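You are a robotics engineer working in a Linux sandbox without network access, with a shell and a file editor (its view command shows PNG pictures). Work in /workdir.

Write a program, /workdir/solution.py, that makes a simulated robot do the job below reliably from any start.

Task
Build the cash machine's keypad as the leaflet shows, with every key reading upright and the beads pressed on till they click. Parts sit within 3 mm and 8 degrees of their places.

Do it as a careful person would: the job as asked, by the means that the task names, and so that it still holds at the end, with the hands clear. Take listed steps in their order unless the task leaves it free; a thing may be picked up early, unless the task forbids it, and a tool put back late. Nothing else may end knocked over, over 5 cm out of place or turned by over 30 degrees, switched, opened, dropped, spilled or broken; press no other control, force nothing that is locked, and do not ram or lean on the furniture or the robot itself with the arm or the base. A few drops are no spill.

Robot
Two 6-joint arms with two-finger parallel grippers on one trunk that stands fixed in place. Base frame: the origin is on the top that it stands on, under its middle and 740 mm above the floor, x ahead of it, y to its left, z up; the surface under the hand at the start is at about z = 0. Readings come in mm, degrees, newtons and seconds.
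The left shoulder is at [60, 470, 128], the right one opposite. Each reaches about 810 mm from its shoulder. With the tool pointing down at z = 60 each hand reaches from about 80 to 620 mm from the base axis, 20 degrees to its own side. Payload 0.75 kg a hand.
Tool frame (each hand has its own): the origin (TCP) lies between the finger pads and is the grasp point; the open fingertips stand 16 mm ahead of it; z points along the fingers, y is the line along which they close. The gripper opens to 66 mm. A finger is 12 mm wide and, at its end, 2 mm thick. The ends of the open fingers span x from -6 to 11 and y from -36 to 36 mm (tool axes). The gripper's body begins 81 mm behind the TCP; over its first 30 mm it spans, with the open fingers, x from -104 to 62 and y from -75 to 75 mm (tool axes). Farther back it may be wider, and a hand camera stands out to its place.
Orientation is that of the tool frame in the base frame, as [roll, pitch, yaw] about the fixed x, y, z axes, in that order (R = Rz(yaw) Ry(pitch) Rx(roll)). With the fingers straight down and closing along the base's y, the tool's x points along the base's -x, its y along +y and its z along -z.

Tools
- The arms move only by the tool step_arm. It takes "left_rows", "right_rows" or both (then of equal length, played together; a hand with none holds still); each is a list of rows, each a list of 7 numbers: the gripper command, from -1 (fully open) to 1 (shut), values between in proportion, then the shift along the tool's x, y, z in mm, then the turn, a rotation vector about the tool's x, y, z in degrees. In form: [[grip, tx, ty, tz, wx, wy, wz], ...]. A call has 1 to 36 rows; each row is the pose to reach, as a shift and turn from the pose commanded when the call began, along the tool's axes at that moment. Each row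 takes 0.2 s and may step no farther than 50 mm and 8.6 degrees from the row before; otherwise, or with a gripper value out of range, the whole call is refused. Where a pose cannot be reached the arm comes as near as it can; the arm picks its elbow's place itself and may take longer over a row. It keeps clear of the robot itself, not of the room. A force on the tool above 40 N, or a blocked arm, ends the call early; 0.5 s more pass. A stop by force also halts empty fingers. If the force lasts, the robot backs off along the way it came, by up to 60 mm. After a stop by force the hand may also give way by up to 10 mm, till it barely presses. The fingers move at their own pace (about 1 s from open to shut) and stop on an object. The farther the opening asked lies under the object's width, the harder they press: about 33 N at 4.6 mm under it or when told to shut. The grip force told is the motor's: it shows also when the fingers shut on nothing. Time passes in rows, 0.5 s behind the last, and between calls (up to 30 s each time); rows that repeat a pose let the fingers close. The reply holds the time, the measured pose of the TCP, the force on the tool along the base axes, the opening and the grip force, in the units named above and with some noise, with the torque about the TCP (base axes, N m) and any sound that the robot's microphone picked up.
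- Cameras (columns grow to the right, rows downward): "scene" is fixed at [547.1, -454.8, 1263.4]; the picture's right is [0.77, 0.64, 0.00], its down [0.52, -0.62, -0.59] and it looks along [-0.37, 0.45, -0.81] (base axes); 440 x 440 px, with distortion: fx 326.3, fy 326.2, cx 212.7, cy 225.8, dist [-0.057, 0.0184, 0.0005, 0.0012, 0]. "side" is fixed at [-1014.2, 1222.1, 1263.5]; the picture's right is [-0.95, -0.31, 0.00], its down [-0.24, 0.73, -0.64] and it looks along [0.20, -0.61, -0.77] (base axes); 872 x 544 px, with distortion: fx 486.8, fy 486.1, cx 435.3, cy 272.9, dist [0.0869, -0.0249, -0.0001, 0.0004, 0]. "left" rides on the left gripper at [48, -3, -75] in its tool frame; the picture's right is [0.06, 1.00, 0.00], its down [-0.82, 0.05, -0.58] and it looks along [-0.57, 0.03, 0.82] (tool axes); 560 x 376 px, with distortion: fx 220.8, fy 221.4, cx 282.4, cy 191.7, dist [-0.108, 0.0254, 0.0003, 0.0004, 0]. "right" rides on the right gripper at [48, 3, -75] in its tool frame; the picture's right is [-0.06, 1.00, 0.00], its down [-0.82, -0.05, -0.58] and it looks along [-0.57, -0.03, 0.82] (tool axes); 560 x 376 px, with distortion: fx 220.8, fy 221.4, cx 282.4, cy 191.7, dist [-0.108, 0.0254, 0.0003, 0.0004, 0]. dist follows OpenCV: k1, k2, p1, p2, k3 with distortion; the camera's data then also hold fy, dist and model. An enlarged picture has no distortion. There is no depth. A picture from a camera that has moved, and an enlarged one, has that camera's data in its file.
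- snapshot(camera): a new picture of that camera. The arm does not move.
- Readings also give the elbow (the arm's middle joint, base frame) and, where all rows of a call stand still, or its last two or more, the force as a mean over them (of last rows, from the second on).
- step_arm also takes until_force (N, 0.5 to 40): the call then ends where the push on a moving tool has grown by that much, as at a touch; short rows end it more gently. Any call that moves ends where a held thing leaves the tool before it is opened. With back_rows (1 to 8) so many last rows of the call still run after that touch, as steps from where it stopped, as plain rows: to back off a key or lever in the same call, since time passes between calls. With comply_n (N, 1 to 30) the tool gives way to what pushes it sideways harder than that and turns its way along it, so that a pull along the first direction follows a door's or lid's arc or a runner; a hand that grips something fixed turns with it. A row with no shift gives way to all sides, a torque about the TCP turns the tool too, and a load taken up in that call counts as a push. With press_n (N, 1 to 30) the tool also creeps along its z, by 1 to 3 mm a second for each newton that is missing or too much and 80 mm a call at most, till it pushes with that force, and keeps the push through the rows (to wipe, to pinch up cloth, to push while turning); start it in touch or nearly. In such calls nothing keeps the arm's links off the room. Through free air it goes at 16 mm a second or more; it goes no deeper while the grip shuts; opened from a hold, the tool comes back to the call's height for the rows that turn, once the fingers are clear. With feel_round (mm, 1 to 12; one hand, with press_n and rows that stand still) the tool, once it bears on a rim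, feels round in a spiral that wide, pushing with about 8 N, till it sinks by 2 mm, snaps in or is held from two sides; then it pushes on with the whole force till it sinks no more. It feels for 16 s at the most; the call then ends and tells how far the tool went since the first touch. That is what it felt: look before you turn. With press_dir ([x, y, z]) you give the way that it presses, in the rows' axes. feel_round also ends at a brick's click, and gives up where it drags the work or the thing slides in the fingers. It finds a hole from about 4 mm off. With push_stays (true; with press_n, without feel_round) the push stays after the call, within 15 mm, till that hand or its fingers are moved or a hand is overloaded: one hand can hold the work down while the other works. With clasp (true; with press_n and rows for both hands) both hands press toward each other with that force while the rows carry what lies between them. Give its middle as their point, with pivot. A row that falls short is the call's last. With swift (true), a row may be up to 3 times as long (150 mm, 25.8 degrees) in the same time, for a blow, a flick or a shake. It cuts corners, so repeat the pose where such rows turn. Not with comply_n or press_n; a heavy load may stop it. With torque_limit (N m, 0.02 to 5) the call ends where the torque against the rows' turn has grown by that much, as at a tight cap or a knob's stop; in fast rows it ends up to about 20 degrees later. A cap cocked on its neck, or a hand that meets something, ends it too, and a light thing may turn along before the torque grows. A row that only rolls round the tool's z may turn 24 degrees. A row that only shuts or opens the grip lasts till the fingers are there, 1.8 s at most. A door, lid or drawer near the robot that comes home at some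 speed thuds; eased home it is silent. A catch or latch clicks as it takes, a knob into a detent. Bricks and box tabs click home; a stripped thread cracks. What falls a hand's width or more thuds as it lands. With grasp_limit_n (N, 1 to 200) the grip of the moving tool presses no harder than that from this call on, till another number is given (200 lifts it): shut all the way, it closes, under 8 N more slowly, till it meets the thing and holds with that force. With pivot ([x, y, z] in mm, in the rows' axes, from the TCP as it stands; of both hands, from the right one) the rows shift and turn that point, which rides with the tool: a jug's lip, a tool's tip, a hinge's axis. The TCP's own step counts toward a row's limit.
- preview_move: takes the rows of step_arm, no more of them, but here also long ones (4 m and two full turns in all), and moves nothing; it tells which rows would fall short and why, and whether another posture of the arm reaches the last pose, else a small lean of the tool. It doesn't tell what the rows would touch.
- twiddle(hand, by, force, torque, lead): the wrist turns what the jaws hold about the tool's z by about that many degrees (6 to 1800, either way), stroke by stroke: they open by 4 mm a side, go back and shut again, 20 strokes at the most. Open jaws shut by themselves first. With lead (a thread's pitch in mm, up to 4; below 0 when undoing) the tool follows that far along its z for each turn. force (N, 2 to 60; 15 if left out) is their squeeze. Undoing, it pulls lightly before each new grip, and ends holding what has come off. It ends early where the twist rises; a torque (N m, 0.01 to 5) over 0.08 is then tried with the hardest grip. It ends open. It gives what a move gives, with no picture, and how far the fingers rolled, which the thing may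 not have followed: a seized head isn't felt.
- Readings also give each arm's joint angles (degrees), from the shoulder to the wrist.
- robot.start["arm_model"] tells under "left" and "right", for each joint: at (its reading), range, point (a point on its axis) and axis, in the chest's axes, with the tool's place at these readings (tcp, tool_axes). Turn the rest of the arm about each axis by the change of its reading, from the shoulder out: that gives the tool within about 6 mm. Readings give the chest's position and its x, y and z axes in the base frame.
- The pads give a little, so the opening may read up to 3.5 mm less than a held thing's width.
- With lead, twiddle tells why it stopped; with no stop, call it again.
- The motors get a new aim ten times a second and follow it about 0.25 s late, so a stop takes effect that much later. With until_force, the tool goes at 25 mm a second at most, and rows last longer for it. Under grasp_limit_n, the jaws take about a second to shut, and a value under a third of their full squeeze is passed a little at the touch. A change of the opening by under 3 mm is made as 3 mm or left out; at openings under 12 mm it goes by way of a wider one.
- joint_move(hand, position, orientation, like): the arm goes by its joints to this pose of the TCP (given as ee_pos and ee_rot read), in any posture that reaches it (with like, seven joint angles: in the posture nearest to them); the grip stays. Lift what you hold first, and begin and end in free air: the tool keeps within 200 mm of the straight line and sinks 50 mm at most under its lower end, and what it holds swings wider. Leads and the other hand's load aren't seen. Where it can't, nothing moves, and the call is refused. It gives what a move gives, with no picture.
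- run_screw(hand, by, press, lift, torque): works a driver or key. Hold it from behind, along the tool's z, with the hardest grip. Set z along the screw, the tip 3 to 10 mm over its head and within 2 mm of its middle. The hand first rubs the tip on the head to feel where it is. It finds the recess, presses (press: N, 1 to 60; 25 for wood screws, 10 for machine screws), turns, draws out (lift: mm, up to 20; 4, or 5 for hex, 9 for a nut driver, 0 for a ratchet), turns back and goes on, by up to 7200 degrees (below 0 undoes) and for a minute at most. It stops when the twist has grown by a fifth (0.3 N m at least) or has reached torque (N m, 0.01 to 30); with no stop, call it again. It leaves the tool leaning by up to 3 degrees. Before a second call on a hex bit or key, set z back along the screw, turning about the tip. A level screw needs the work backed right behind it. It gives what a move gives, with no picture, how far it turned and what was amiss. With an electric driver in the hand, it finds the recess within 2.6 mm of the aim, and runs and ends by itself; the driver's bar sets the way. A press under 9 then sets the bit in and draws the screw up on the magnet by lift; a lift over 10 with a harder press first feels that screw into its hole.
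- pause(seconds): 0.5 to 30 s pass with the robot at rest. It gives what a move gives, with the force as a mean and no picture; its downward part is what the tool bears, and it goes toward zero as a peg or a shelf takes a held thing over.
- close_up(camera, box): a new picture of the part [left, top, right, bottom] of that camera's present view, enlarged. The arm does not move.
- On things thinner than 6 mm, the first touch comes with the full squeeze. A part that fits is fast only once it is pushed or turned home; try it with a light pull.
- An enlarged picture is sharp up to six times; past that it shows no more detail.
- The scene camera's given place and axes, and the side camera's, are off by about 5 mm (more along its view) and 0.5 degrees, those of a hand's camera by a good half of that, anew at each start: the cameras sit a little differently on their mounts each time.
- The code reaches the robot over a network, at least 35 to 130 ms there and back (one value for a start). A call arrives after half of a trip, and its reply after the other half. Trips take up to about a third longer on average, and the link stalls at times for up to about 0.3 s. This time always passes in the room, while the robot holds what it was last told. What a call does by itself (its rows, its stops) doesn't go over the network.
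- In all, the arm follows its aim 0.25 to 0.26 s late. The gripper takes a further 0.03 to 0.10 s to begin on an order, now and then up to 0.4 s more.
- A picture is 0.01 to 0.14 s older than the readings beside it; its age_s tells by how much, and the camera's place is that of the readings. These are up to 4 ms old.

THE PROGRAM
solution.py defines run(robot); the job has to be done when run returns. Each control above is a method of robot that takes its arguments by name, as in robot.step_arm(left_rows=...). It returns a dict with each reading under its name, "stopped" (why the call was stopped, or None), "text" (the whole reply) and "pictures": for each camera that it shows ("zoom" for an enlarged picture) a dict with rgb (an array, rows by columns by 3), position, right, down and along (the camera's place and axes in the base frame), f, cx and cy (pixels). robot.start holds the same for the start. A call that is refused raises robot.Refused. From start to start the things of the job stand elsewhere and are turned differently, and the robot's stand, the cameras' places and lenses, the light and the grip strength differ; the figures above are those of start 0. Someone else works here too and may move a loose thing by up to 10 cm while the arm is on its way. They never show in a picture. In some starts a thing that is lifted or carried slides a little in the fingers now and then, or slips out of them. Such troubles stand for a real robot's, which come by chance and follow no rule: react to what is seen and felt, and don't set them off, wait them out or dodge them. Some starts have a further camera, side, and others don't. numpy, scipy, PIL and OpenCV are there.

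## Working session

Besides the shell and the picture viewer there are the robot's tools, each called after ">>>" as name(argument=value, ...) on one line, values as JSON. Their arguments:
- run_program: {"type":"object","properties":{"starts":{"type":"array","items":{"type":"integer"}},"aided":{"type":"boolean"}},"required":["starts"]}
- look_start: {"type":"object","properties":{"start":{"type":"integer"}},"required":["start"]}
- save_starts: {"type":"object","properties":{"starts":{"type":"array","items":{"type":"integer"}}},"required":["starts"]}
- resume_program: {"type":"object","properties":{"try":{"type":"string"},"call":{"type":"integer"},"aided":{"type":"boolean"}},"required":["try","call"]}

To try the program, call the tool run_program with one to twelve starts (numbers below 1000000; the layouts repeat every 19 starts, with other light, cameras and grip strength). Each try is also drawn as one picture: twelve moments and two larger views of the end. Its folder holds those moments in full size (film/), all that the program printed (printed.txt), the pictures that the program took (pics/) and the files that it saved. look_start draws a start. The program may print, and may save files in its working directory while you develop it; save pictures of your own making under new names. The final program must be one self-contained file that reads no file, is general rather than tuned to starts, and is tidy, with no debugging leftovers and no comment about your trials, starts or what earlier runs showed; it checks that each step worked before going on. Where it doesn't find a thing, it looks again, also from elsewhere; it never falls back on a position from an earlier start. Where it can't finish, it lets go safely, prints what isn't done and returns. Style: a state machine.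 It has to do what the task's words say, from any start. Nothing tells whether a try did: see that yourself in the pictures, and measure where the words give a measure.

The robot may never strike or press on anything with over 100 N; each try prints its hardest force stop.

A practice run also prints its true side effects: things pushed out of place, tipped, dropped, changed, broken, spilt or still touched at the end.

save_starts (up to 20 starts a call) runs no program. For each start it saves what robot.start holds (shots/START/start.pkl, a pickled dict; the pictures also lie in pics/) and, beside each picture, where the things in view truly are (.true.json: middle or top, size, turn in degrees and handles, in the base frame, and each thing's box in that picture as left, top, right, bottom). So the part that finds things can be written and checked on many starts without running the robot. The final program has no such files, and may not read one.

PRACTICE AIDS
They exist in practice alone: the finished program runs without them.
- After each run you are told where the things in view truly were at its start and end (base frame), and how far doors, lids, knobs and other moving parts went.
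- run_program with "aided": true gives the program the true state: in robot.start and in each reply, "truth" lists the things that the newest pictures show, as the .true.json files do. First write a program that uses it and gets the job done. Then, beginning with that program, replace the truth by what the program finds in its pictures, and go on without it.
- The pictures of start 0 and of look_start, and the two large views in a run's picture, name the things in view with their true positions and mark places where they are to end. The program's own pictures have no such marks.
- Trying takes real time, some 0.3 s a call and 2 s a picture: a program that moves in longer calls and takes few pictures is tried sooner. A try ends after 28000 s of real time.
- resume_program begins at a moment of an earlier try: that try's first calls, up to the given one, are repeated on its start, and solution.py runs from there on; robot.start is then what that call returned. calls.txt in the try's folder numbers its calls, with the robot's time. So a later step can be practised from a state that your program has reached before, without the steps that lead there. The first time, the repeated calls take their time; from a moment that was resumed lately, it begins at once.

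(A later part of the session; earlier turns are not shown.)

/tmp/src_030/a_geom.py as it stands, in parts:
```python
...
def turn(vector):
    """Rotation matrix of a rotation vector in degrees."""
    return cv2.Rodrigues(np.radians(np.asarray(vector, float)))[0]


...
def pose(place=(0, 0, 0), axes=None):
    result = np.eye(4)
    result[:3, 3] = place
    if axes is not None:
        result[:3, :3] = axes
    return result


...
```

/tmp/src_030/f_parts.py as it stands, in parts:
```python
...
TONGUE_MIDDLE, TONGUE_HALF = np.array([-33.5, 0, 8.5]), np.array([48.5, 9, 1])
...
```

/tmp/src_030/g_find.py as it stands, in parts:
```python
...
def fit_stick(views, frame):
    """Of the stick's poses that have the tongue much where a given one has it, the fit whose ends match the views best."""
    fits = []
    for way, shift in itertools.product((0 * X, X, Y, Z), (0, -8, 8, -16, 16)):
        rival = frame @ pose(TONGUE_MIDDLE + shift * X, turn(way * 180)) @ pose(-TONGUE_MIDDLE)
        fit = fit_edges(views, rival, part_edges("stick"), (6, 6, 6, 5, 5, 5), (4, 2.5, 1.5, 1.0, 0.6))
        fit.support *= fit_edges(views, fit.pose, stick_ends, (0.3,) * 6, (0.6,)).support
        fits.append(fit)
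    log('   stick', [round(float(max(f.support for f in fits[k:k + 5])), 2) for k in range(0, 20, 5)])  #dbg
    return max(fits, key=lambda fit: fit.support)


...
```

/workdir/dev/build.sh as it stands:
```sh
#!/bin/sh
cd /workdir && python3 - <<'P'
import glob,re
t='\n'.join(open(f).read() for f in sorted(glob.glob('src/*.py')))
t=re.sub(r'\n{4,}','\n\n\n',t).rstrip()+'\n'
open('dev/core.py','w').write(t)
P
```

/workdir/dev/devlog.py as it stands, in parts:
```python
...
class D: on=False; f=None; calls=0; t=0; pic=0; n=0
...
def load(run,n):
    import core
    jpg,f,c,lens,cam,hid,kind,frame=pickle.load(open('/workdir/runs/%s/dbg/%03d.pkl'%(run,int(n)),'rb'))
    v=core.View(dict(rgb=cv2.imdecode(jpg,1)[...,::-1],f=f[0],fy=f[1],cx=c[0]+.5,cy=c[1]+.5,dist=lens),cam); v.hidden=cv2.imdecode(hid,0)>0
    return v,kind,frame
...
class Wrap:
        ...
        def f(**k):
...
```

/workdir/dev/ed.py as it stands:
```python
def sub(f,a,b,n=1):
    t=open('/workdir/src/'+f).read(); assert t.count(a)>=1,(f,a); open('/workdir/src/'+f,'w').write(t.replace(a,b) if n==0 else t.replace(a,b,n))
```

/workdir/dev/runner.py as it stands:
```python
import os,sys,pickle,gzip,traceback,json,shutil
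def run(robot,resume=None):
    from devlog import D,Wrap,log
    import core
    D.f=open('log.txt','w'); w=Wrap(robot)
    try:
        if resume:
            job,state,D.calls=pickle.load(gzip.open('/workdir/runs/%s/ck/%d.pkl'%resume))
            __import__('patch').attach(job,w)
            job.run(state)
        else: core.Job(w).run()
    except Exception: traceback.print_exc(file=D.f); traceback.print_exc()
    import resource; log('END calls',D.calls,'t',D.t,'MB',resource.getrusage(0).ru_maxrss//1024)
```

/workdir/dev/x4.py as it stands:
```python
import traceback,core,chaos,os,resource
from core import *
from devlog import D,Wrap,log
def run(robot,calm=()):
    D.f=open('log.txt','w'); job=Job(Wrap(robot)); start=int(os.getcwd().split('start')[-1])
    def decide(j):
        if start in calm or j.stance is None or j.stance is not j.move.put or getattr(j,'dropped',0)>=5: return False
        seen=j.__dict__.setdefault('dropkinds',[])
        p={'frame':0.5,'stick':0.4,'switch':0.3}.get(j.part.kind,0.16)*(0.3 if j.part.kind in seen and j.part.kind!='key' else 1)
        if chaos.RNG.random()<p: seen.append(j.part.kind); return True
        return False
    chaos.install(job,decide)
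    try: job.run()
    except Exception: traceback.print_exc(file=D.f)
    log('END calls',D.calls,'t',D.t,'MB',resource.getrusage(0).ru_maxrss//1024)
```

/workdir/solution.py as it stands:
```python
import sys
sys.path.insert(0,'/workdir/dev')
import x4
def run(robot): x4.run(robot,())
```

View /workdir/v/a.png

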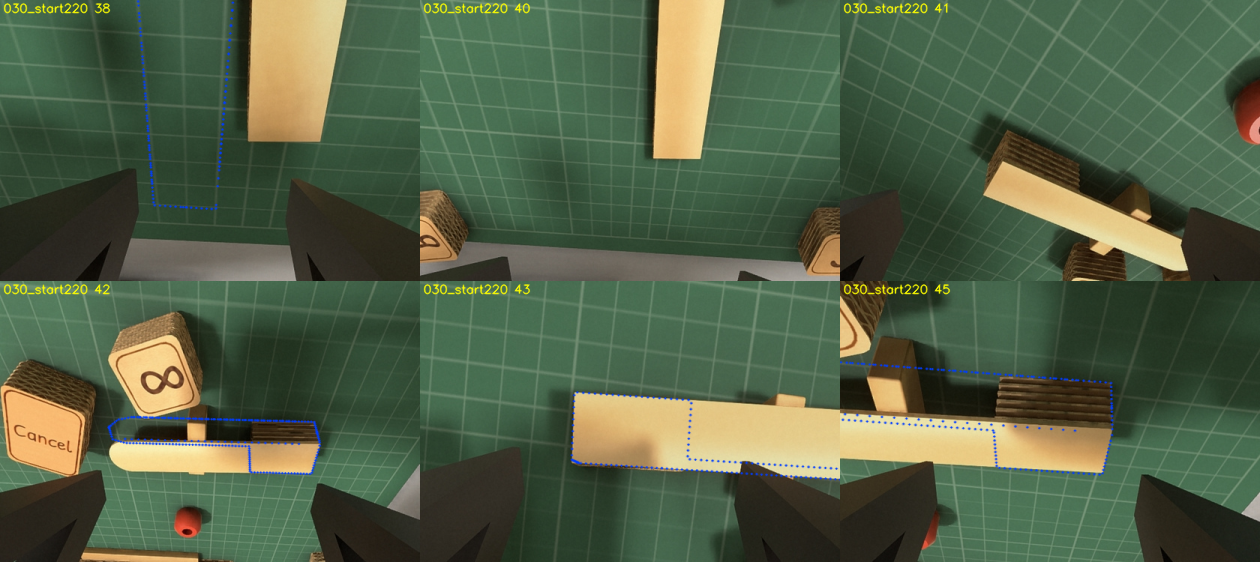

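```bash
cd /workdir/dev; cat > /tmp/e3.py <<'E'
from ed import sub
sub('g_find.py','''    """Of the stick's poses that have the tongue much where a given one has it, the fit whose ends match the views best."""
    fits = []
    for way, shift in itertools.product((0 * X, X, Y, Z), (0, -8, 8, -16, 16)):
        rival = frame @ pose(TONGUE_MIDDLE + shift * X, turn(way * 180)) @ pose(-TONGUE_MIDDLE)
''','''    """Of the stick's poses that have the tongue or the block much where a given one has it, the fit whose ends match best."""
    turns = [(TONGUE_MIDDLE, way * 180) for way in (0 * X, X, Y, Z)] + [(0 * X, X * roll) for roll in (90, -90, 180)]
    fits = []
    for (pivot, vector), shift in itertools.product(turns, (0, -8, 8, -16, 16)):
        rival = frame @ pose(pivot + shift * X, turn(vector)) @ pose(-pivot)
''')
sub('g_find.py','for k in range(0, 20, 5)]','for k in range(0, 35, 5)]')
E
PYTHONPATH=. python3 /tmp/e3.py; sh build.sh; cat > q33.py <<'E'
from ck import *
import devlog,sys,time
devlog.D.f=sys.stdout
vs=[devlog.load('030_start220',n) for n in (40,41,42)]
t=time.time(); f=fit_stick([v[0] for v in vs],vs[2][2]); print(f.support,f.pose[:3,3],f.pose[:3,2],time.time()-t)
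E
python3 q33.py; grep -h "   stick \[" ../runs/0{25,29,30}_start*/log.txt | awk '{print $2,$3,$4,$5}' | sort | head -20; sed -n 1,96p ../src/f_parts.py | grep -n -i -E "tongue|stick"
```

```text
   stick [0.54, 0.26, 0.4, 0.33, 0.9, 0.43, 0.4]
0.9039129615167103 [369.2 166.7  14.9] [ 0. -0.  1.] 2.1142771244049072
[0.32, 0.28, 0.32, 0.83]
[0.48, 0.25, 0.28, 0.48]
[0.48, 0.27, 0.27, 0.44]
[0.49, 0.28, 0.38, 0.9]
[0.61, 0.24, 0.2, 0.34]
[0.61, 0.24, 0.2, 0.35]
[0.61, 0.25, 0.18, 0.33]
[0.62, 0.32, 0.4, 0.41]
[0.69, 0.27, 0.28, 0.31]
[0.69, 0.27, 0.28, 0.31]
[0.69, 0.28, 0.28, 0.31]
[0.74, 0.34, 0.26, 0.39]
[0.74, 0.34, 0.27, 0.39]
[0.74, 0.34, 0.29, 0.4]
[0.74, 0.49, 0.48, 0.41]
[0.78, 0.35, 0.32, 0.4]
[0.8, 0.33, 0.34, 0.47]
[0.8, 0.52, 0.31, 0.52]
[0.81, 0.33, 0.25, 0.41]
[0.81, 0.33, 0.3, 0.45]
5:        "stick": (15, 9, 7.5), "bead": (8.5, 8.5, 7.5), "frame": (76, 102, 3)}
8:TONGUE_MIDDLE, TONGUE_HALF = np.array([-33.5, 0, 8.5]), np.array([48.5, 9, 1])
19:RECESSES = {"switch": np.array([-32.0, -56, -POCKET_DEPTH]), "stick": np.array([32.0, -56, -POCKET_DEPTH])}
20:ORDER = ["switch", "stick", "frame", "bead 1", "bead 2", "bead 3", *KEY_SEATS]
58:SOLIDS["stick"] = [CORNERS * HALF["stick"], TONGUE_MIDDLE + np.concatenate(
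59:    [rounded(TONGUE_HALF, radius, height)[part] for radius, part in ((8.9, np.s_[:6]), (0.1, np.s_[6:])) for height in (-1, 1)])]
```

```bash
cd /workdir; for f in runs/0{25,29,30}_start*/log.txt; do grep -A3 -E "   stick \[0\.[456]" $f | grep -vE "^--|err|berth" | cut -c1-110 | tr '\n' '|' | sed "s#^#$(basename $(dirname $f))#"; grep -q -E "   stick \[0\.[456]" $f && echo; done | cut -c1-900
```

```text
029_start15   stick [0.69, 0.27, 0.28, 0.31]|   stick [0.69, 0.27, 0.28, 0.31]|   stick [0.69, 0.28, 0.28, 0.31]|   traced 0.69 0.85 [362.6 -84.1 38.5]|      pic 42 call 262|  found stick stick [362.2 -84.3 39.5] yaw -14.17 tilt 0.01|
029_start16   stick [0.61, 0.24, 0.2, 0.34]|   stick [0.61, 0.24, 0.2, 0.35]|   stick [0.61, 0.25, 0.18, 0.33]|   traced 0.61 1.00 [316.3 -65.8 39.1]|      pic 37 call 215|  found stick stick [316.1 -65.7 39.4] yaw -0.43 tilt 0.05|
030_start220   stick [0.62, 0.32, 0.4, 0.41]|      pic 42 call 196|  found stick stick [369.0 164.8 17.0] yaw 3.86 tilt 90.00|== CHOOSE stick call 196 t 283 cpu 41|
030_start227   stick [0.49, 0.28, 0.38, 0.9]|      pic 48 call 298|  found stick stick [466.1 -100.0 15.5] yaw -89.67 tilt 0.02|== CHOOSE stick call 298 t 456 cpu 75|
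030_start231   stick [0.48, 0.25, 0.28, 0.48]|   stick [0.48, 0.27, 0.27, 0.44]|   traced 0.74 0.93 [370.1 -160.4 27.0]|      pic 53 call 339|  found stick stick [370.1 -160.4 27.0] yaw -20.86 tilt 102.85|
```

>>> save_starts(starts=[240,241,242,243,244,245,246,247,248,249,250,251,252,253,254,255,256,257,258,259])

```text
start 240: the simulator could not run this start; take another
shots/241: start.pkl, pics/000_scene.true.json, pics/000_right.true.json, pics/000_left.true.json, pics/000_side.true.json
start 242: the simulator could not run this start; take another
shots/243: start.pkl, pics/000_scene.true.json, pics/000_right.true.json, pics/000_left.true.json, pics/000_side.true.json
shots/244: start.pkl, pics/000_scene.true.json, pics/000_right.true.json, pics/000_left.true.json, pics/000_side.true.json
shots/245: start.pkl, pics/000_scene.true.json, pics/000_right.true.json, pics/000_left.true.json, pics/000_side.true.json
shots/246: start.pkl, pics/000_scene.true.json, pics/000_right.true.json, pics/000_left.true.json, pics/000_side.true.json
shots/247: start.pkl, pics/000_scene.true.json, pics/000_right.true.json, pics/000_left.true.json, pics/000_side.true.json
shots/248: start.pkl, pics/000_scene.true.json, pics/000_right.true.json, pics/000_left.true.json, pics/000_side.true.json
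start 249: the simulator could not run this start; take another
start 250: the simulator could not run this start; take another
shots/251: start.pkl, pics/000_scene.true.json, pics/000_right.true.json, pics/000_left.true.json, pics/000_side.true.json
start 252: the simulator could not run this start; take another
shots/253: start.pkl, pics/000_scene.true.json, pics/000_right.true.json, pics/000_left.true.json, pics/000_side.true.json
shots/254: start.pkl, pics/000_scene.true.json, pics/000_right.true.json, pics/000_left.true.json, pics/000_side.true.json
shots/255: start.pkl, pics/000_scene.true.json, pics/000_right.true.json, pics/000_left.true.json, pics/000_side.true.json
start 256: the simulator could not run this start; take another
shots/257: start.pkl, pics/000_scene.true.json, pics/000_right.true.json, pics/000_left.true.json, pics/000_side.true.json
shots/258: start.pkl, pics/000_scene.true.json, pics/000_right.true.json, pics/000_left.true.json, pics/000_side.true.json
start 259: the simulator could not run this start; take another
```

View /workdir/runs/030_start231/film.png

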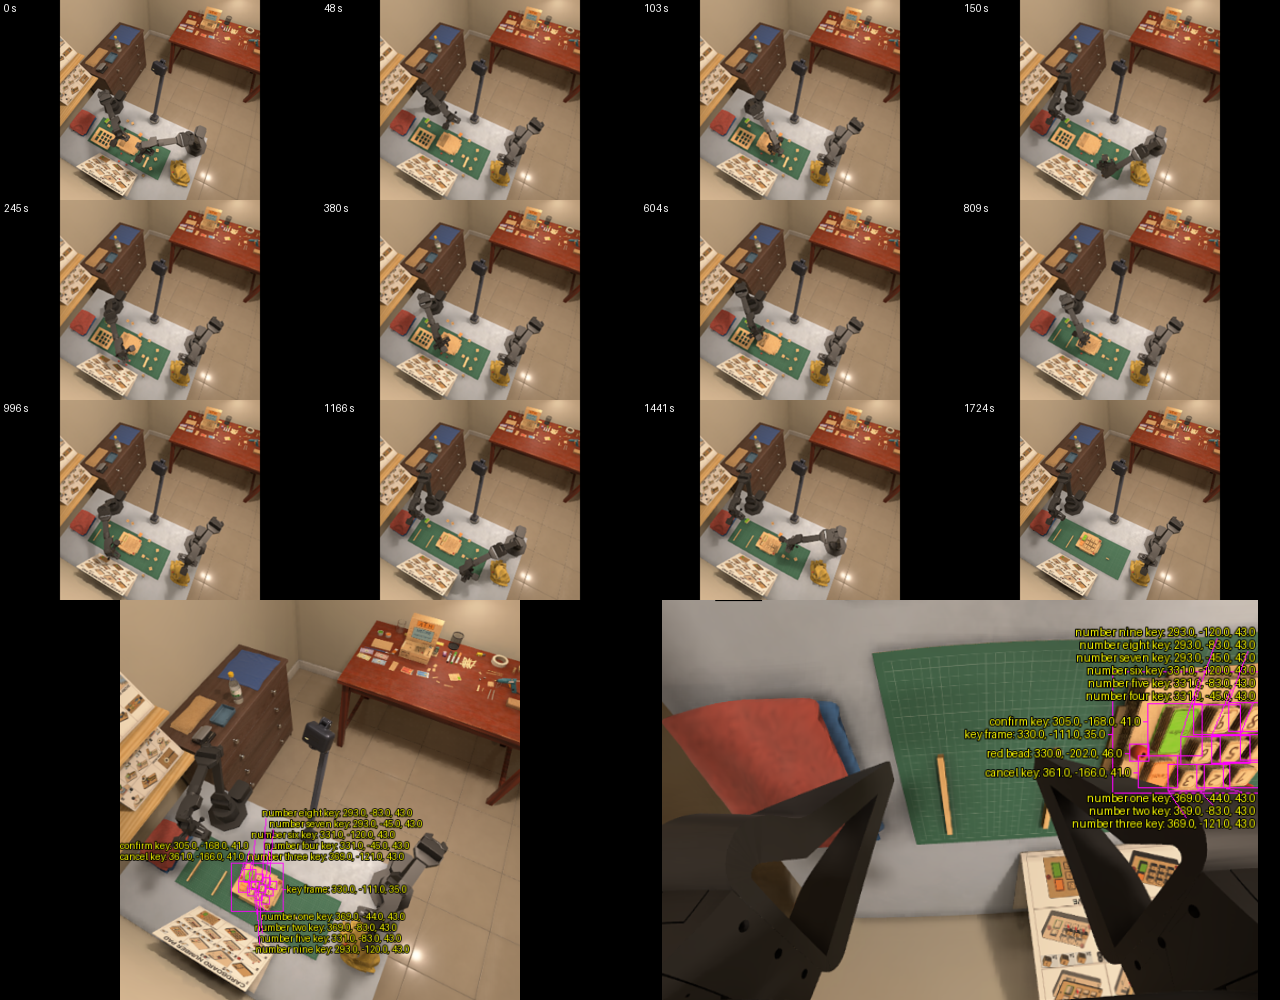

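```bash
cd /workdir; cp dev/stub.py solution.py; cat solution.py; sh dev/build.sh; df -h /workdir | tail -1
```

```text
import sys
sys.path.insert(0,'/workdir/dev')
from runner import run
/dev/vda        252G   18G   64G  22% /
```

>>> run_program(starts=[232,233,234,235,238,241,243,244,245,246,247,248])

```text
start 232: the program ran to its end; ended at 1440 s after 997 calls; force stops 0; side effects: none; picture: runs/032_start232/film.png
truly, at the start (base frame, mm): push switch middle [441.0, 75.0, 16.0], turned 81.0 degrees; spring stick middle [407.0, 115.0, 16.0], turned -90.0 degrees; key frame middle [400.0, -365.0, 23.0], turned -90.0 degrees; number one key middle [240.0, 276.0, 19.0], turned 61.0 degrees; number two key middle [167.0, -147.0, 11.0], turned 152.0 degrees; number three key middle [332.0, 45.0, 19.0], turned -4.0 degrees; number four key middle [333.0, 261.0, 19.0], turned 80.0 degrees; number five key middle [225.0, -387.0, 19.0], turned -112.0 degrees; number six key middle [399.0, 194.0, 19.0], turned -87.0 degrees; number seven key middle [166.0, -241.0, 11.0], turned -68.0 degrees; number eight key middle [465.0, 187.0, 19.0], turned 116.0 degrees; number nine key middle [453.0, 0.0, 19.0], turned 129.0 degrees; cancel key middle [311.0, 108.0, 19.0], turned -176.0 degrees; confirm key middle [234.0, -444.0, 19.0], turned -62.0 degrees; red bead middle [449.0, -211.0, 16.0], turned -119.0 degrees; red bead middle [518.0, -337.0, 8.0], turned 88.0 degrees
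truly, at the end (base frame, mm): push switch middle [298.0, -165.0, 22.0], turned 90.0 degrees; spring stick middle [330.0, -165.0, 22.0], turned -90.0 degrees; key frame middle [330.0, -110.0, 35.0], turned -90.0 degrees; number one key middle [368.0, -45.0, 43.0], turned -90.0 degrees; number two key middle [368.0, -82.0, 43.0], turned -90.0 degrees; number three key middle [368.0, -120.0, 43.0], turned -90.0 degrees; number four key middle [330.0, -44.0, 43.0], turned -90.0 degrees; number five key middle [330.0, -82.0, 43.0], turned -90.0 degrees; number six key middle [330.0, -120.0, 43.0], turned -90.0 degrees; number seven key middle [292.0, -44.0, 43.0], turned -90.0 degrees; number eight key middle [292.0, -83.0, 43.0], turned -90.0 degrees; number nine key middle [292.0, -120.0, 43.0], turned -90.0 degrees; cancel key middle [361.0, -166.0, 41.0], turned -90.0 degrees; confirm key middle [305.0, -166.0, 41.0], turned -90.0 degrees; red bead middle [393.0, -20.0, 46.0], turned 100.0 degrees; red bead middle [331.0, -202.0, 46.0], turned 110.0 degrees
The keypad is built.

start 233: the program ran to its end; ended at 1266 s after 906 calls; force stops 0; side effects: none; picture: runs/032_start233/film.png
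truly, at the start (base frame, mm): push switch middle [384.0, -131.0, 16.0], turned -120.0 degrees; spring stick middle [450.0, 130.0, 15.0], turned -56.0 degrees; key frame middle [350.0, -315.0, 23.0], turned -90.0 degrees; number one key middle [400.0, 285.0, 19.0], turned -137.0 degrees; number two key middle [78.0, -99.0, 11.0], turned -121.0 degrees; number three key middle [283.0, 167.0, 19.0], turned -8.0 degrees; number four key middle [153.0, 127.0, 15.0], turned 25.0 degrees; number five key middle [151.0, -300.0, 14.0], turned 10.0 degrees; number six key middle [237.0, 342.0, 15.0], turned -162.0 degrees; number seven key middle [210.0, -275.0, 19.0], turned -82.0 degrees; number eight key middle [156.0, 0.0, 15.0], turned -82.0 degrees; number nine key middle [300.0, 85.0, 19.0], turned 158.0 degrees; cancel key middle [243.0, 109.0, 19.0], turned -74.0 degrees; confirm key middle [188.0, -395.0, 19.0], turned 144.0 degrees; red bead middle [391.0, -184.0, 16.0], turned -122.0 degrees; red bead middle [457.0, -88.0, 8.0], turned -110.0 degrees
truly, at the end (base frame, mm): push switch middle [248.0, -115.0, 22.0], turned 180.0 degrees; spring stick middle [280.0, -115.0, 22.0], turned -90.0 degrees; key frame middle [281.0, -61.0, 35.0], turned -90.0 degrees; number one key middle [319.0, 6.0, 43.0], turned -90.0 degrees; number two key middle [320.0, -32.0, 43.0], turned -90.0 degrees; number three key middle [319.0, -70.0, 43.0], turned -90.0 degrees; number four key middle [281.0, 6.0, 43.0], turned -90.0 degrees; number five key middle [281.0, -32.0, 43.0], turned -90.0 degrees; number six key middle [282.0, -70.0, 43.0], turned -90.0 degrees; number seven key middle [244.0, 6.0, 43.0], turned -90.0 degrees; number eight key middle [243.0, -32.0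, 43.0], turned -90.0 degrees; number nine key middle [243.0, -70.0, 43.0], turned -90.0 degrees; cancel key middle [312.0, -117.0, 41.0], turned -91.0 degrees; confirm key middle [256.0, -116.0, 41.0], turned -90.0 degrees; red bead middle [342.0, 30.0, 46.0], turned 22.0 degrees; red bead middle [218.0, 30.0, 46.0], turned 37.0 degrees
The keypad is built.

start 234: the program ran to its end; ended at 1323 s after 914 calls; force stops 0; side effects: none; picture: runs/032_start234/film.png
truly, at the start (base frame, mm): push switch middle [359.0, 163.0, 16.0], turned -92.0 degrees; spring stick middle [356.0, 215.0, 16.0], turned -90.0 degrees; key frame middle [350.0, -265.0, 23.0], turned -90.0 degrees; number one key middle [287.0, 374.0, 19.0], turned -84.0 degrees; number three key middle [228.0, 391.0, 16.0], turned 155.0 degrees; number four key middle [151.0, 150.0, 15.0], turned -161.0 degrees; number five key middle [233.0, -278.0, 19.0], turned -60.0 degrees; number six key middle [149.0, 215.0, 14.0], turned -38.0 degrees; number seven key middle [122.0, -129.0, 11.0], turned -148.0 degrees; number eight key middle [364.0, 394.0, 15.0], turned 110.0 degrees; number nine key middle [290.0, 155.0, 19.0], turned -76.0 degrees; cancel key middle [438.0, 353.0, 19.0], turned 101.0 degrees; confirm key middle [190.0, -362.0, 19.0], turned -140.0 degrees; red bead middle [441.0, 187.0, 16.0], turned 174.0 degrees; red bead middle [444.0, -8.0, 16.0], turned -30.0 degrees; red bead middle [416.0, -91.0, 16.0], turned -79.0 degrees
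truly, at the end (base frame, mm): push switch middle [248.0, -66.0, 22.0], turned -90.0 degrees; spring stick middle [279.0, -66.0, 22.0], turned -90.0 degrees; key frame middle [281.0, -10.0, 35.0], turned -90.0 degrees; number one key middle [320.0, 56.0, 43.0], turned -90.0 degrees; number two key middle [319.0, 18.0, 43.0], turned -90.0 degrees; number three key middle [319.0, -20.0, 43.0], turned -90.0 degrees; number four key middle [281.0, 57.0, 43.0], turned -90.0 degrees; number five key middle [281.0, 19.0, 43.0], turned -90.0 degrees; number six key middle [281.0, -20.0, 43.0], turned -90.0 degrees; number seven key middle [244.0, 57.0, 43.0], turned -90.0 degrees; number eight key middle [244.0, 19.0, 43.0], turned -90.0 degrees; number nine key middle [243.0, -19.0, 43.0], turned -90.0 degrees; cancel key middle [312.0, -66.0, 41.0], turned -90.0 degrees; confirm key middle [256.0, -66.0, 41.0], turned -90.0 degrees; red bead middle [343.0, 80.0, 46.0], turned 127.0 degrees; red bead middle [280.0, -102.0, 46.0], turned 145.0 degrees
The keypad is built.

start 235: the program ran to its end; ended at 1366 s after 1025 calls; force stops 0; side effects: none; picture: runs/032_start235/film.png
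truly, at the start (base frame, mm): push switch middle [484.0, -167.0, 16.0], turned 130.0 degrees; spring stick middle [498.0, 70.0, 16.0], turned 163.0 degrees; key frame middle [400.0, -365.0, 23.0], turned -90.0 degrees; number one key middle [393.0, 128.0, 19.0], turned 4.0 degrees; number two key middle [138.0, -289.0, 11.0], turned -32.0 degrees; number three key middle [205.0, 167.0, 15.0], turned 16.0 degrees; number four key middle [407.0, 230.0, 19.0], turned 113.0 degrees; number five key middle [266.0, -446.0, 19.0], turned 42.0 degrees; number six key middle [456.0, 185.0, 19.0], turned -50.0 degrees; number seven key middle [67.0, -132.0, 11.0], turned -152.0 degrees; number eight key middle [209.0, 83.0, 17.0], turned -131.0 degrees; number nine key middle [446.0, -233.0, 19.0], turned 73.0 degrees; cancel key middle [238.0, 287.0, 17.0], turned 164.0 degrees; confirm key middle [204.0, -478.0, 16.0], turned -150.0 degrees; red bead middle [351.0, 47.0, 16.0], turned 140.0 degrees; red bead middle [487.0, -100.0, 16.0], turned 86.0 degrees
truly, at the end (base frame, mm): push switch middle [299.0, -165.0, 22.0], turned 90.0 degrees; spring stick middle [330.0, -165.0, 22.0], turned -90.0 degrees; key frame middle [331.0, -109.0, 35.0], turned -90.0 degrees; number one key middle [369.0, -43.0, 43.0], turned -90.0 degrees; number two key middle [370.0, -80.0, 43.0], turned -90.0 degrees; number three key middle [370.0, -118.0, 43.0], turned -90.0 degrees; number four key middle [331.0, -43.0, 43.0], turned -90.0 degrees; number five key middle [332.0, -81.0, 43.0], turned -90.0 degrees; number six key middle [331.0, -119.0, 43.0], turned -90.0 degrees; number seven key middle [293.0, -43.0, 43.0], turned -90.0 degrees; number eight key middle [293.0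, -81.0, 43.0], turned -90.0 degrees; number nine key middle [294.0, -119.0, 43.0], turned -90.0 degrees; cancel key middle [363.0, -164.0, 41.0], turned -90.0 degrees; confirm key middle [306.0, -165.0, 41.0], turned -90.0 degrees; red bead middle [269.0, -19.0, 46.0], turned 158.0 degrees; red bead middle [393.0, -19.0, 46.0], turned 143.0 degrees
Trouble at stick: the fingers sit too low on the stick
Trouble at stick: the stick does not go into its seat
The keypad is built.

start 238: the program ran to its end; ended at 1184 s after 840 calls; force stops 0; side effects: none; picture: runs/032_start238/film.png
truly, at the start (base frame, mm): push switch middle [513.0, 101.0, 10.0], turned -106.0 degrees; spring stick middle [442.0, 194.0, 16.0], turned -96.0 degrees; key frame middle [400.0, -215.0, 23.0], turned -90.0 degrees; number one key middle [367.0, 425.0, 19.0], turned 176.0 degrees; number two key middle [282.0, -128.0, 19.0], turned 68.0 degrees; number three key middle [273.0, 183.0, 19.0], turned 38.0 degrees; number four key middle [306.0, 293.0, 19.0], turned 24.0 degrees; number five key middle [202.0, -221.0, 14.0], turned -95.0 degrees; number six key middle [312.0, 379.0, 19.0], turned 99.0 degrees; number seven key middle [150.0, -1.0, 11.0], turned -28.0 degrees; number eight key middle [221.0, 319.0, 19.0], turned -53.0 degrees; number nine key middle [520.0, 28.0, 13.0], turned -8.0 degrees; cancel key middle [254.0, 405.0, 19.0], turned 147.0 degrees; confirm key middle [248.0, -317.0, 19.0], turned -128.0 degrees; red bead middle [433.0, -81.0, 16.0], turned 135.0 degrees; red bead middle [504.0, -134.0, 8.0], turned -3.0 degrees
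truly, at the end (base frame, mm): push switch middle [299.0, -16.0, 22.0], turned 90.0 degrees; spring stick middle [329.0, -15.0, 22.0], turned -90.0 degrees; key frame middle [331.0, 41.0, 35.0], turned -90.0 degrees; number one key middle [369.0, 107.0, 43.0], turned -90.0 degrees; number two key middle [370.0, 69.0, 43.0], turned -90.0 degrees; number three key middle [370.0, 31.0, 43.0], turned -90.0 degrees; number four key middle [331.0, 107.0, 43.0], turned -90.0 degrees; number five key middle [332.0, 69.0, 43.0], turned -90.0 degrees; number six key middle [331.0, 32.0, 43.0], turned -90.0 degrees; number seven key middle [293.0, 107.0, 43.0], turned -90.0 degrees; number eight key middle [293.0, 69.0, 43.0], turned -90.0 degrees; number nine key middle [294.0, 31.0, 43.0], turned -89.0 degrees; cancel key middle [363.0, -15.0, 41.0], turned -90.0 degrees; confirm key middle [307.0, -15.0, 41.0], turned -90.0 degrees; red bead middle [269.0, 130.0, 46.0], turned 129.0 degrees; red bead middle [331.0, -52.0, 46.0], turned 38.0 degrees
Trouble at frame: the fingers sit too low on the frame
The keypad is built.

start 241: the program ran to its end; ended at 1253 s after 912 calls; force stops 0; side effects: none; picture: runs/032_start241/film.png
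truly, at the start (base frame, mm): push switch middle [354.0, 42.0, 16.0], turned -174.0 degrees; spring stick middle [406.0, 115.0, 16.0], turned -90.0 degrees; key frame middle [400.0, -365.0, 23.0], turned -90.0 degrees; number one key middle [314.0, 291.0, 15.0], turned 34.0 degrees; number two key middle [160.0, -334.0, 11.0], turned 56.0 degrees; number three key middle [326.0, 126.0, 19.0], turned 179.0 degrees; number four key middle [504.0, 212.0, 16.0], turned 52.0 degrees; number five key middle [199.0, -472.0, 11.0], turned -87.0 degrees; number six key middle [432.0, 253.0, 19.0], turned -139.0 degrees; number seven key middle [200.0, -213.0, 14.0], turned 51.0 degrees; number eight key middle [233.0, 145.0, 19.0], turned -86.0 degrees; number nine key middle [479.0, 24.0, 19.0], turned 59.0 degrees; cancel key middle [339.0, 189.0, 19.0], turned -118.0 degrees; confirm key middle [210.0, -428.0, 17.0], turned -86.0 degrees; red bead middle [509.0, -63.0, 8.0], turned 95.0 degrees; red bead middle [510.0, -160.0, 8.0], turned -178.0 degrees
truly, at the end (base frame, mm): push switch middle [299.0, -165.0, 22.0], turned -180.0 degrees; spring stick middle [329.0, -165.0, 22.0], turned -90.0 degrees; key frame middle [331.0, -110.0, 35.0], turned -90.0 degrees; number one key middle [369.0, -44.0, 43.0], turned -90.0 degrees; number two key middle [369.0, -82.0, 43.0], turned -90.0 degrees; number three key middle [369.0, -119.0, 43.0], turned -90.0 degrees; number four key middle [331.0, -44.0, 43.0], turned -90.0 degrees; number five key middle [331.0, -82.0, 43.0], turned -90.0 degrees; number six key middle [331.0, -120.0, 43.0], turned -90.0 degrees; number seven key middle [293.0, -44.0, 43.0], turned -90.0 degrees; number eight key middle [294.0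, -82.0, 43.0], turned -90.0 degrees; number nine key middle [293.0, -120.0, 43.0], turned -89.0 degrees; cancel key middle [362.0, -167.0, 41.0], turned -90.0 degrees; confirm key middle [307.0, -166.0, 41.0], turned -90.0 degrees; red bead middle [331.0, -201.0, 46.0], turned 66.0 degrees; red bead middle [269.0, -20.0, 46.0], turned -83.0 degrees
The keypad is built.

start 243: the program ran to its end; ended at 1204 s after 838 calls; force stops 0; side effects: none; picture: runs/032_start243/film.png
truly, at the start (base frame, mm): push switch middle [508.0, 143.0, 11.0], turned -72.0 degrees; spring stick middle [406.0, 165.0, 16.0], turned -90.0 degrees; key frame middle [400.0, -315.0, 23.0], turned -90.0 degrees; number one key middle [441.0, 303.0, 19.0], turned -90.0 degrees; number two key middle [149.0, -125.0, 11.0], turned -19.0 degrees; number three key middle [228.0, 251.0, 19.0], turned 129.0 degrees; number four key middle [389.0, 298.0, 19.0], turned 102.0 degrees; number five key middle [327.0, -445.0, 19.0], turned 167.0 degrees; number six key middle [297.0, 323.0, 19.0], turned -146.0 degrees; number seven key middle [201.0, -155.0, 11.0], turned 90.0 degrees; number eight key middle [219.0, 79.0, 19.0], turned 60.0 degrees; number nine key middle [451.0, 117.0, 19.0], turned 109.0 degrees; cancel key middle [298.0, 231.0, 19.0], turned 130.0 degrees; confirm key middle [199.0, -373.0, 16.0], turned -72.0 degrees; red bead middle [430.0, 51.0, 16.0], turned 122.0 degrees; red bead middle [446.0, -88.0, 16.0], turned -149.0 degrees
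truly, at the end (base frame, mm): spring stick middle [329.0, -115.0, 22.0], turned -90.0 degrees; key frame middle [331.0, -59.0, 35.0], turned -90.0 degrees; number one key middle [370.0, 7.0, 43.0], turned -90.0 degrees; number two key middle [370.0, -30.0, 43.0], turned -90.0 degrees; number three key middle [370.0, -69.0, 43.0], turned -90.0 degrees; number four key middle [332.0, 7.0, 43.0], turned -90.0 degrees; number five key middle [331.0, -32.0, 43.0], turned -90.0 degrees; number six key middle [332.0, -69.0, 43.0], turned -91.0 degrees; number seven key middle [294.0, 7.0, 43.0], turned -90.0 degrees; number eight key middle [293.0, -31.0, 43.0], turned -90.0 degrees; number nine key middle [293.0, -69.0, 43.0], turned -90.0 degrees; cancel key middle [362.0, -115.0, 41.0], turned -90.0 degrees; confirm key middle [307.0, -115.0, 41.0], turned -90.0 degrees; red bead middle [393.0, 31.0, 46.0], turned 20.0 degrees; red bead middle [269.0, 31.0, 46.0], turned -100.0 degrees; red bead middle [331.0, -151.0, 46.0], turned 80.0 degrees
Trouble at frame: a move of the right arm was cut short
The keypad is built.

start 244: the program ran to its end; ended at 1114 s after 815 calls; force stops 0; side effects: none; picture: runs/032_start244/film.png
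truly, at the start (base frame, mm): push switch middle [358.0, 78.0, 16.0], turned 46.0 degrees; spring stick middle [447.0, 54.0, 16.0], turned 12.0 degrees; key frame middle [350.0, -365.0, 23.0], turned -90.0 degrees; number one key middle [308.0, 295.0, 11.0], turned 94.0 degrees; number two key middle [97.0, -212.0, 11.0], turned 75.0 degrees; number three key middle [435.0, 140.0, 19.0], turned -89.0 degrees; number four key middle [380.0, 125.0, 19.0], turned 46.0 degrees; number five key middle [173.0, -398.0, 19.0], turned 119.0 degrees; number six key middle [365.0, 271.0, 19.0], turned -23.0 degrees; number seven key middle [120.0, -312.0, 11.0], turned 88.0 degrees; number eight key middle [352.0, 213.0, 19.0], turned -153.0 degrees; number nine key middle [291.0, 108.0, 19.0], turned 165.0 degrees; cancel key middle [455.0, 242.0, 16.0], turned -61.0 degrees; confirm key middle [229.0, -376.0, 19.0], turned -23.0 degrees; red bead middle [427.0, -119.0, 16.0], turned 138.0 degrees; red bead middle [297.0, -240.0, 16.0], turned -92.0 degrees
truly, at the end (base frame, mm): push switch middle [247.0, -165.0, 22.0], turned -90.0 degrees; spring stick middle [278.0, -166.0, 22.0], turned -90.0 degrees; key frame middle [280.0, -111.0, 35.0], turned -90.0 degrees; number one key middle [319.0, -45.0, 43.0], turned -90.0 degrees; number two key middle [319.0, -83.0, 43.0], turned -90.0 degrees; number three key middle [318.0, -121.0, 43.0], turned -91.0 degrees; number four key middle [281.0, -44.0, 43.0], turned -90.0 degrees; number five key middle [281.0, -83.0, 43.0], turned -90.0 degrees; number six key middle [281.0, -120.0, 43.0], turned -91.0 degrees; number seven key middle [243.0, -44.0, 43.0], turned -90.0 degrees; number eight key middle [242.0,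 -82.0, 43.0], turned -91.0 degrees; number nine key middle [242.0, -121.0, 43.0], turned -90.0 degrees; cancel key middle [310.0, -167.0, 41.0], turned -90.0 degrees; confirm key middle [255.0, -167.0, 41.0], turned -90.0 degrees; red bead middle [218.0, -20.0, 46.0], turned 127.0 degrees; red bead middle [279.0, -202.0, 46.0], turned 36.0 degrees
The keypad is built.

start 245: the program ran to its end; ended at 1115 s after 819 calls; force stops 0; side effects: none; picture: runs/032_start245/film.png
truly, at the start (base frame, mm): push switch middle [403.0, -45.0, 16.0], turned 149.0 degrees; spring stick middle [357.0, 215.0, 16.0], turned -90.0 degrees; key frame middle [350.0, -265.0, 23.0], turned -90.0 degrees; number one key middle [182.0, 125.0, 19.0], turned 48.0 degrees; number two key middle [241.0, -155.0, 19.0], turned 106.0 degrees; number three key middle [158.0, 199.0, 16.0], turned 134.0 degrees; number four key middle [224.0, 283.0, 19.0], turned -176.0 degrees; number five key middle [187.0, -312.0, 19.0], turned -59.0 degrees; number six key middle [204.0, 359.0, 19.0], turned 110.0 degrees; number seven key middle [94.0, -88.0, 11.0], turned -55.0 degrees; number eight key middle [253.0, 365.0, 19.0], turned -49.0 degrees; number nine key middle [322.0, 146.0, 19.0], turned 159.0 degrees; cancel key middle [158.0, 311.0, 17.0], turned 78.0 degrees; confirm key middle [162.0, -250.0, 18.0], turned -91.0 degrees; red bead middle [383.0, -87.0, 16.0], turned -20.0 degrees; red bead middle [467.0, 67.0, 8.0], turned 96.0 degrees
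truly, at the end (base frame, mm): push switch middle [248.0, -65.0, 22.0], turned 90.0 degrees; spring stick middle [279.0, -65.0, 22.0], turned -90.0 degrees; key frame middle [281.0, -9.0, 35.0], turned -90.0 degrees; number one key middle [319.0, 57.0, 43.0], turned -90.0 degrees; number two key middle [319.0, 19.0, 43.0], turned -90.0 degrees; number three key middle [319.0, -19.0, 43.0], turned -90.0 degrees; number four key middle [281.0, 57.0, 43.0], turned -90.0 degrees; number five key middle [281.0, 19.0, 43.0], turned -90.0 degrees; number six key middle [281.0, -19.0, 43.0], turned -90.0 degrees; number seven key middle [243.0, 57.0, 43.0], turned -90.0 degrees; number eight key middle [243.0, 19.0, 43.0], turned -90.0 degrees; number nine key middle [243.0, -19.0, 43.0], turned -90.0 degrees; cancel key middle [313.0, -65.0, 41.0], turned -90.0 degrees; confirm key middle [256.0, -65.0, 41.0], turned -90.0 degrees; red bead middle [342.0, 80.0, 46.0], turned -130.0 degrees; red bead middle [280.0, -102.0, 46.0], turned 53.0 degrees
The keypad is built.

start 246: the program ran to its end; ended at 1069 s after 776 calls; force stops 0; side effects: none; picture: runs/032_start246/film.png
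truly, at the start (base frame, mm): push switch middle [508.0, -11.0, 11.0], turned -83.0 degrees; spring stick middle [407.0, 215.0, 16.0], turned -90.0 degrees; key frame middle [400.0, -265.0, 23.0], turned -90.0 degrees; number one key middle [250.0, 167.0, 19.0], turned -111.0 degrees; number two key middle [216.0, -83.0, 19.0], turned 136.0 degrees; number three key middle [277.0, 283.0, 19.0], turned 65.0 degrees; number four key middle [480.0, 317.0, 19.0], turned 31.0 degrees; number five key middle [241.0, -302.0, 19.0], turned -93.0 degrees; number six key middle [305.0, 358.0, 19.0], turned 81.0 degrees; number seven key middle [140.0, -59.0, 11.0], turned -58.0 degrees; number eight key middle [493.0, 259.0, 19.0], turned 136.0 degrees; number nine key middle [521.0, 20.0, 13.0], turned 79.0 degrees; cancel key middle [357.0, 269.0, 19.0], turned 38.0 degrees; confirm key middle [248.0, -382.0, 19.0], turned -109.0 degrees; red bead middle [440.0, 161.0, 16.0], turned 118.0 degrees; red bead middle [487.0, 188.0, 16.0], turned 0.0 degrees
truly, at the end (base frame, mm): push switch middle [299.0, -66.0, 22.0], turned -90.0 degrees; spring stick middle [329.0, -66.0, 22.0], turned -90.0 degrees; key frame middle [330.0, -11.0, 35.0], turned -90.0 degrees; number one key middle [367.0, 55.0, 43.0], turned -90.0 degrees; number two key middle [367.0, 17.0, 43.0], turned -90.0 degrees; number three key middle [367.0, -21.0, 43.0], turned -90.0 degrees; number four key middle [329.0, 55.0, 43.0], turned -90.0 degrees; number five key middle [330.0, 17.0, 43.0], turned -90.0 degrees; number six key middle [329.0, -22.0, 43.0], turned -90.0 degrees; number seven key middle [291.0, 54.0, 43.0], turned -90.0 degrees; number eight key middle [291.0, 17.0, 43.0],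 turned -90.0 degrees; number nine key middle [292.0, -21.0, 43.0], turned -90.0 degrees; cancel key middle [361.0, -67.0, 41.0], turned -90.0 degrees; confirm key middle [305.0, -67.0, 41.0], turned -90.0 degrees; red bead middle [268.0, 80.0, 46.0], turned -90.0 degrees; red bead middle [331.0, -102.0, 46.0], turned -128.0 degrees
The keypad is built.

start 247: the program ran to its end; ended at 1128 s after 786 calls; force stops 0; side effects: none; picture: runs/032_start247/film.png
truly, at the start (base frame, mm): push switch middle [336.0, 220.0, 16.0], turned -101.0 degrees; spring stick middle [425.0, 252.0, 23.0], turned -102.0 degrees; key frame middle [350.0, -215.0, 23.0], turned -90.0 degrees; number one key middle [205.0, 401.0, 19.0], turned 33.0 degrees; number two key middle [103.0, 18.0, 11.0], turned -165.0 degrees; number three key middle [172.0, 67.0, 19.0], turned 1.0 degrees; number four key middle [458.0, 322.0, 15.0], turned 127.0 degrees; number five key middle [229.0, -210.0, 19.0], turned 42.0 degrees; number six key middle [142.0, 141.0, 13.0], turned 78.0 degrees; number seven key middle [94.0, -117.0, 11.0], turned -172.0 degrees; number eight key middle [331.0, 387.0, 19.0], turned -135.0 degrees; number nine key middle [399.0, 56.0, 19.0], turned 159.0 degrees; cancel key middle [418.0, 418.0, 19.0], turned 44.0 degrees; confirm key middle [169.0, -251.0, 19.0], turned 87.0 degrees; red bead middle [406.0, 205.0, 16.0], turned 13.0 degrees; red bead middle [410.0, 0.0, 16.0], turned 53.0 degrees
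truly, at the end (base frame, mm): push switch middle [249.0, -16.0, 22.0], turned 180.0 degrees; spring stick middle [280.0, -16.0, 22.0], turned -90.0 degrees; key frame middle [281.0, 40.0, 35.0], turned -90.0 degrees; number one key middle [320.0, 106.0, 43.0], turned -90.0 degrees; number two key middle [319.0, 68.0, 43.0], turned -90.0 degrees; number three key middle [319.0, 30.0, 43.0], turned -90.0 degrees; number four key middle [282.0, 106.0, 43.0], turned -90.0 degrees; number five key middle [281.0, 68.0, 43.0], turned -90.0 degrees; number six key middle [281.0, 30.0, 43.0], turned -90.0 degrees; number seven key middle [243.0, 106.0, 43.0], turned -90.0 degrees; number eight key middle [243.0, 68.0, 43.0], turned -90.0 degrees; number nine key middle [243.0, 30.0, 43.0], turned -90.0 degrees; cancel key middle [312.0, -17.0, 41.0], turned -90.0 degrees; confirm key middle [256.0, -16.0, 41.0], turned -90.0 degrees; red bead middle [343.0, 130.0, 46.0], turned 147.0 degrees; red bead middle [219.0, 130.0, 46.0], turned -96.0 degrees
The keypad is built.

start 248: the program ran to its end; ended at 1406 s after 963 calls; force stops 0; side effects: none; picture: runs/032_start248/film.png
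truly, at the start (base frame, mm): push switch middle [357.0, 93.0, 16.0], turned -67.0 degrees; spring stick middle [487.0, 47.0, 16.0], turned -4.0 degrees; key frame middle [400.0, -365.0, 23.0], turned -90.0 degrees; number one key middle [218.0, 310.0, 11.0], turned 123.0 degrees; number two key middle [93.0, -155.0, 11.0], turned 162.0 degrees; number three key middle [281.0, 46.0, 19.0], turned 78.0 degrees; number four key middle [367.0, 255.0, 19.0], turned 55.0 degrees; number five key middle [270.0, -385.0, 19.0], turned -87.0 degrees; number six key middle [490.0, 203.0, 19.0], turned 95.0 degrees; number seven key middle [219.0, -225.0, 19.0], turned 1.0 degrees; number eight key middle [482.0, 245.0, 19.0], turned -81.0 degrees; number nine key middle [372.0, 23.0, 19.0], turned 52.0 degrees; cancel key middle [483.0, 154.0, 19.0], turned 96.0 degrees; confirm key middle [247.0, -455.0, 19.0], turned -45.0 degrees; red bead middle [504.0, -189.0, 8.0], turned -104.0 degrees; red bead middle [446.0, -55.0, 16.0], turned -78.0 degrees
truly, at the end (base frame, mm): push switch middle [298.0, -166.0, 22.0], turned -180.0 degrees; spring stick middle [329.0, -165.0, 22.0], turned -90.0 degrees; key frame middle [331.0, -111.0, 35.0], turned -90.0 degrees; number one key middle [369.0, -45.0, 43.0], turned -90.0 degrees; number two key middle [369.0, -82.0, 43.0], turned -90.0 degrees; number three key middle [369.0, -120.0, 43.0], turned -90.0 degrees; number four key middle [331.0, -44.0, 43.0], turned -91.0 degrees; number five key middle [331.0, -82.0, 43.0], turned -90.0 degrees; number six key middle [331.0, -120.0, 43.0], turned -90.0 degrees; number seven key middle [293.0, -44.0, 43.0], turned -90.0 degrees; number eight key middle [293.0, -82.0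, 43.0], turned -90.0 degrees; number nine key middle [293.0, -120.0, 43.0], turned -90.0 degrees; cancel key middle [363.0, -166.0, 41.0], turned -90.0 degrees; confirm key middle [306.0, -166.0, 41.0], turned -90.0 degrees; red bead middle [330.0, -202.0, 46.0], turned 96.0 degrees; red bead middle [393.0, -20.0, 46.0], turned -68.0 degrees
The keypad is built.
```

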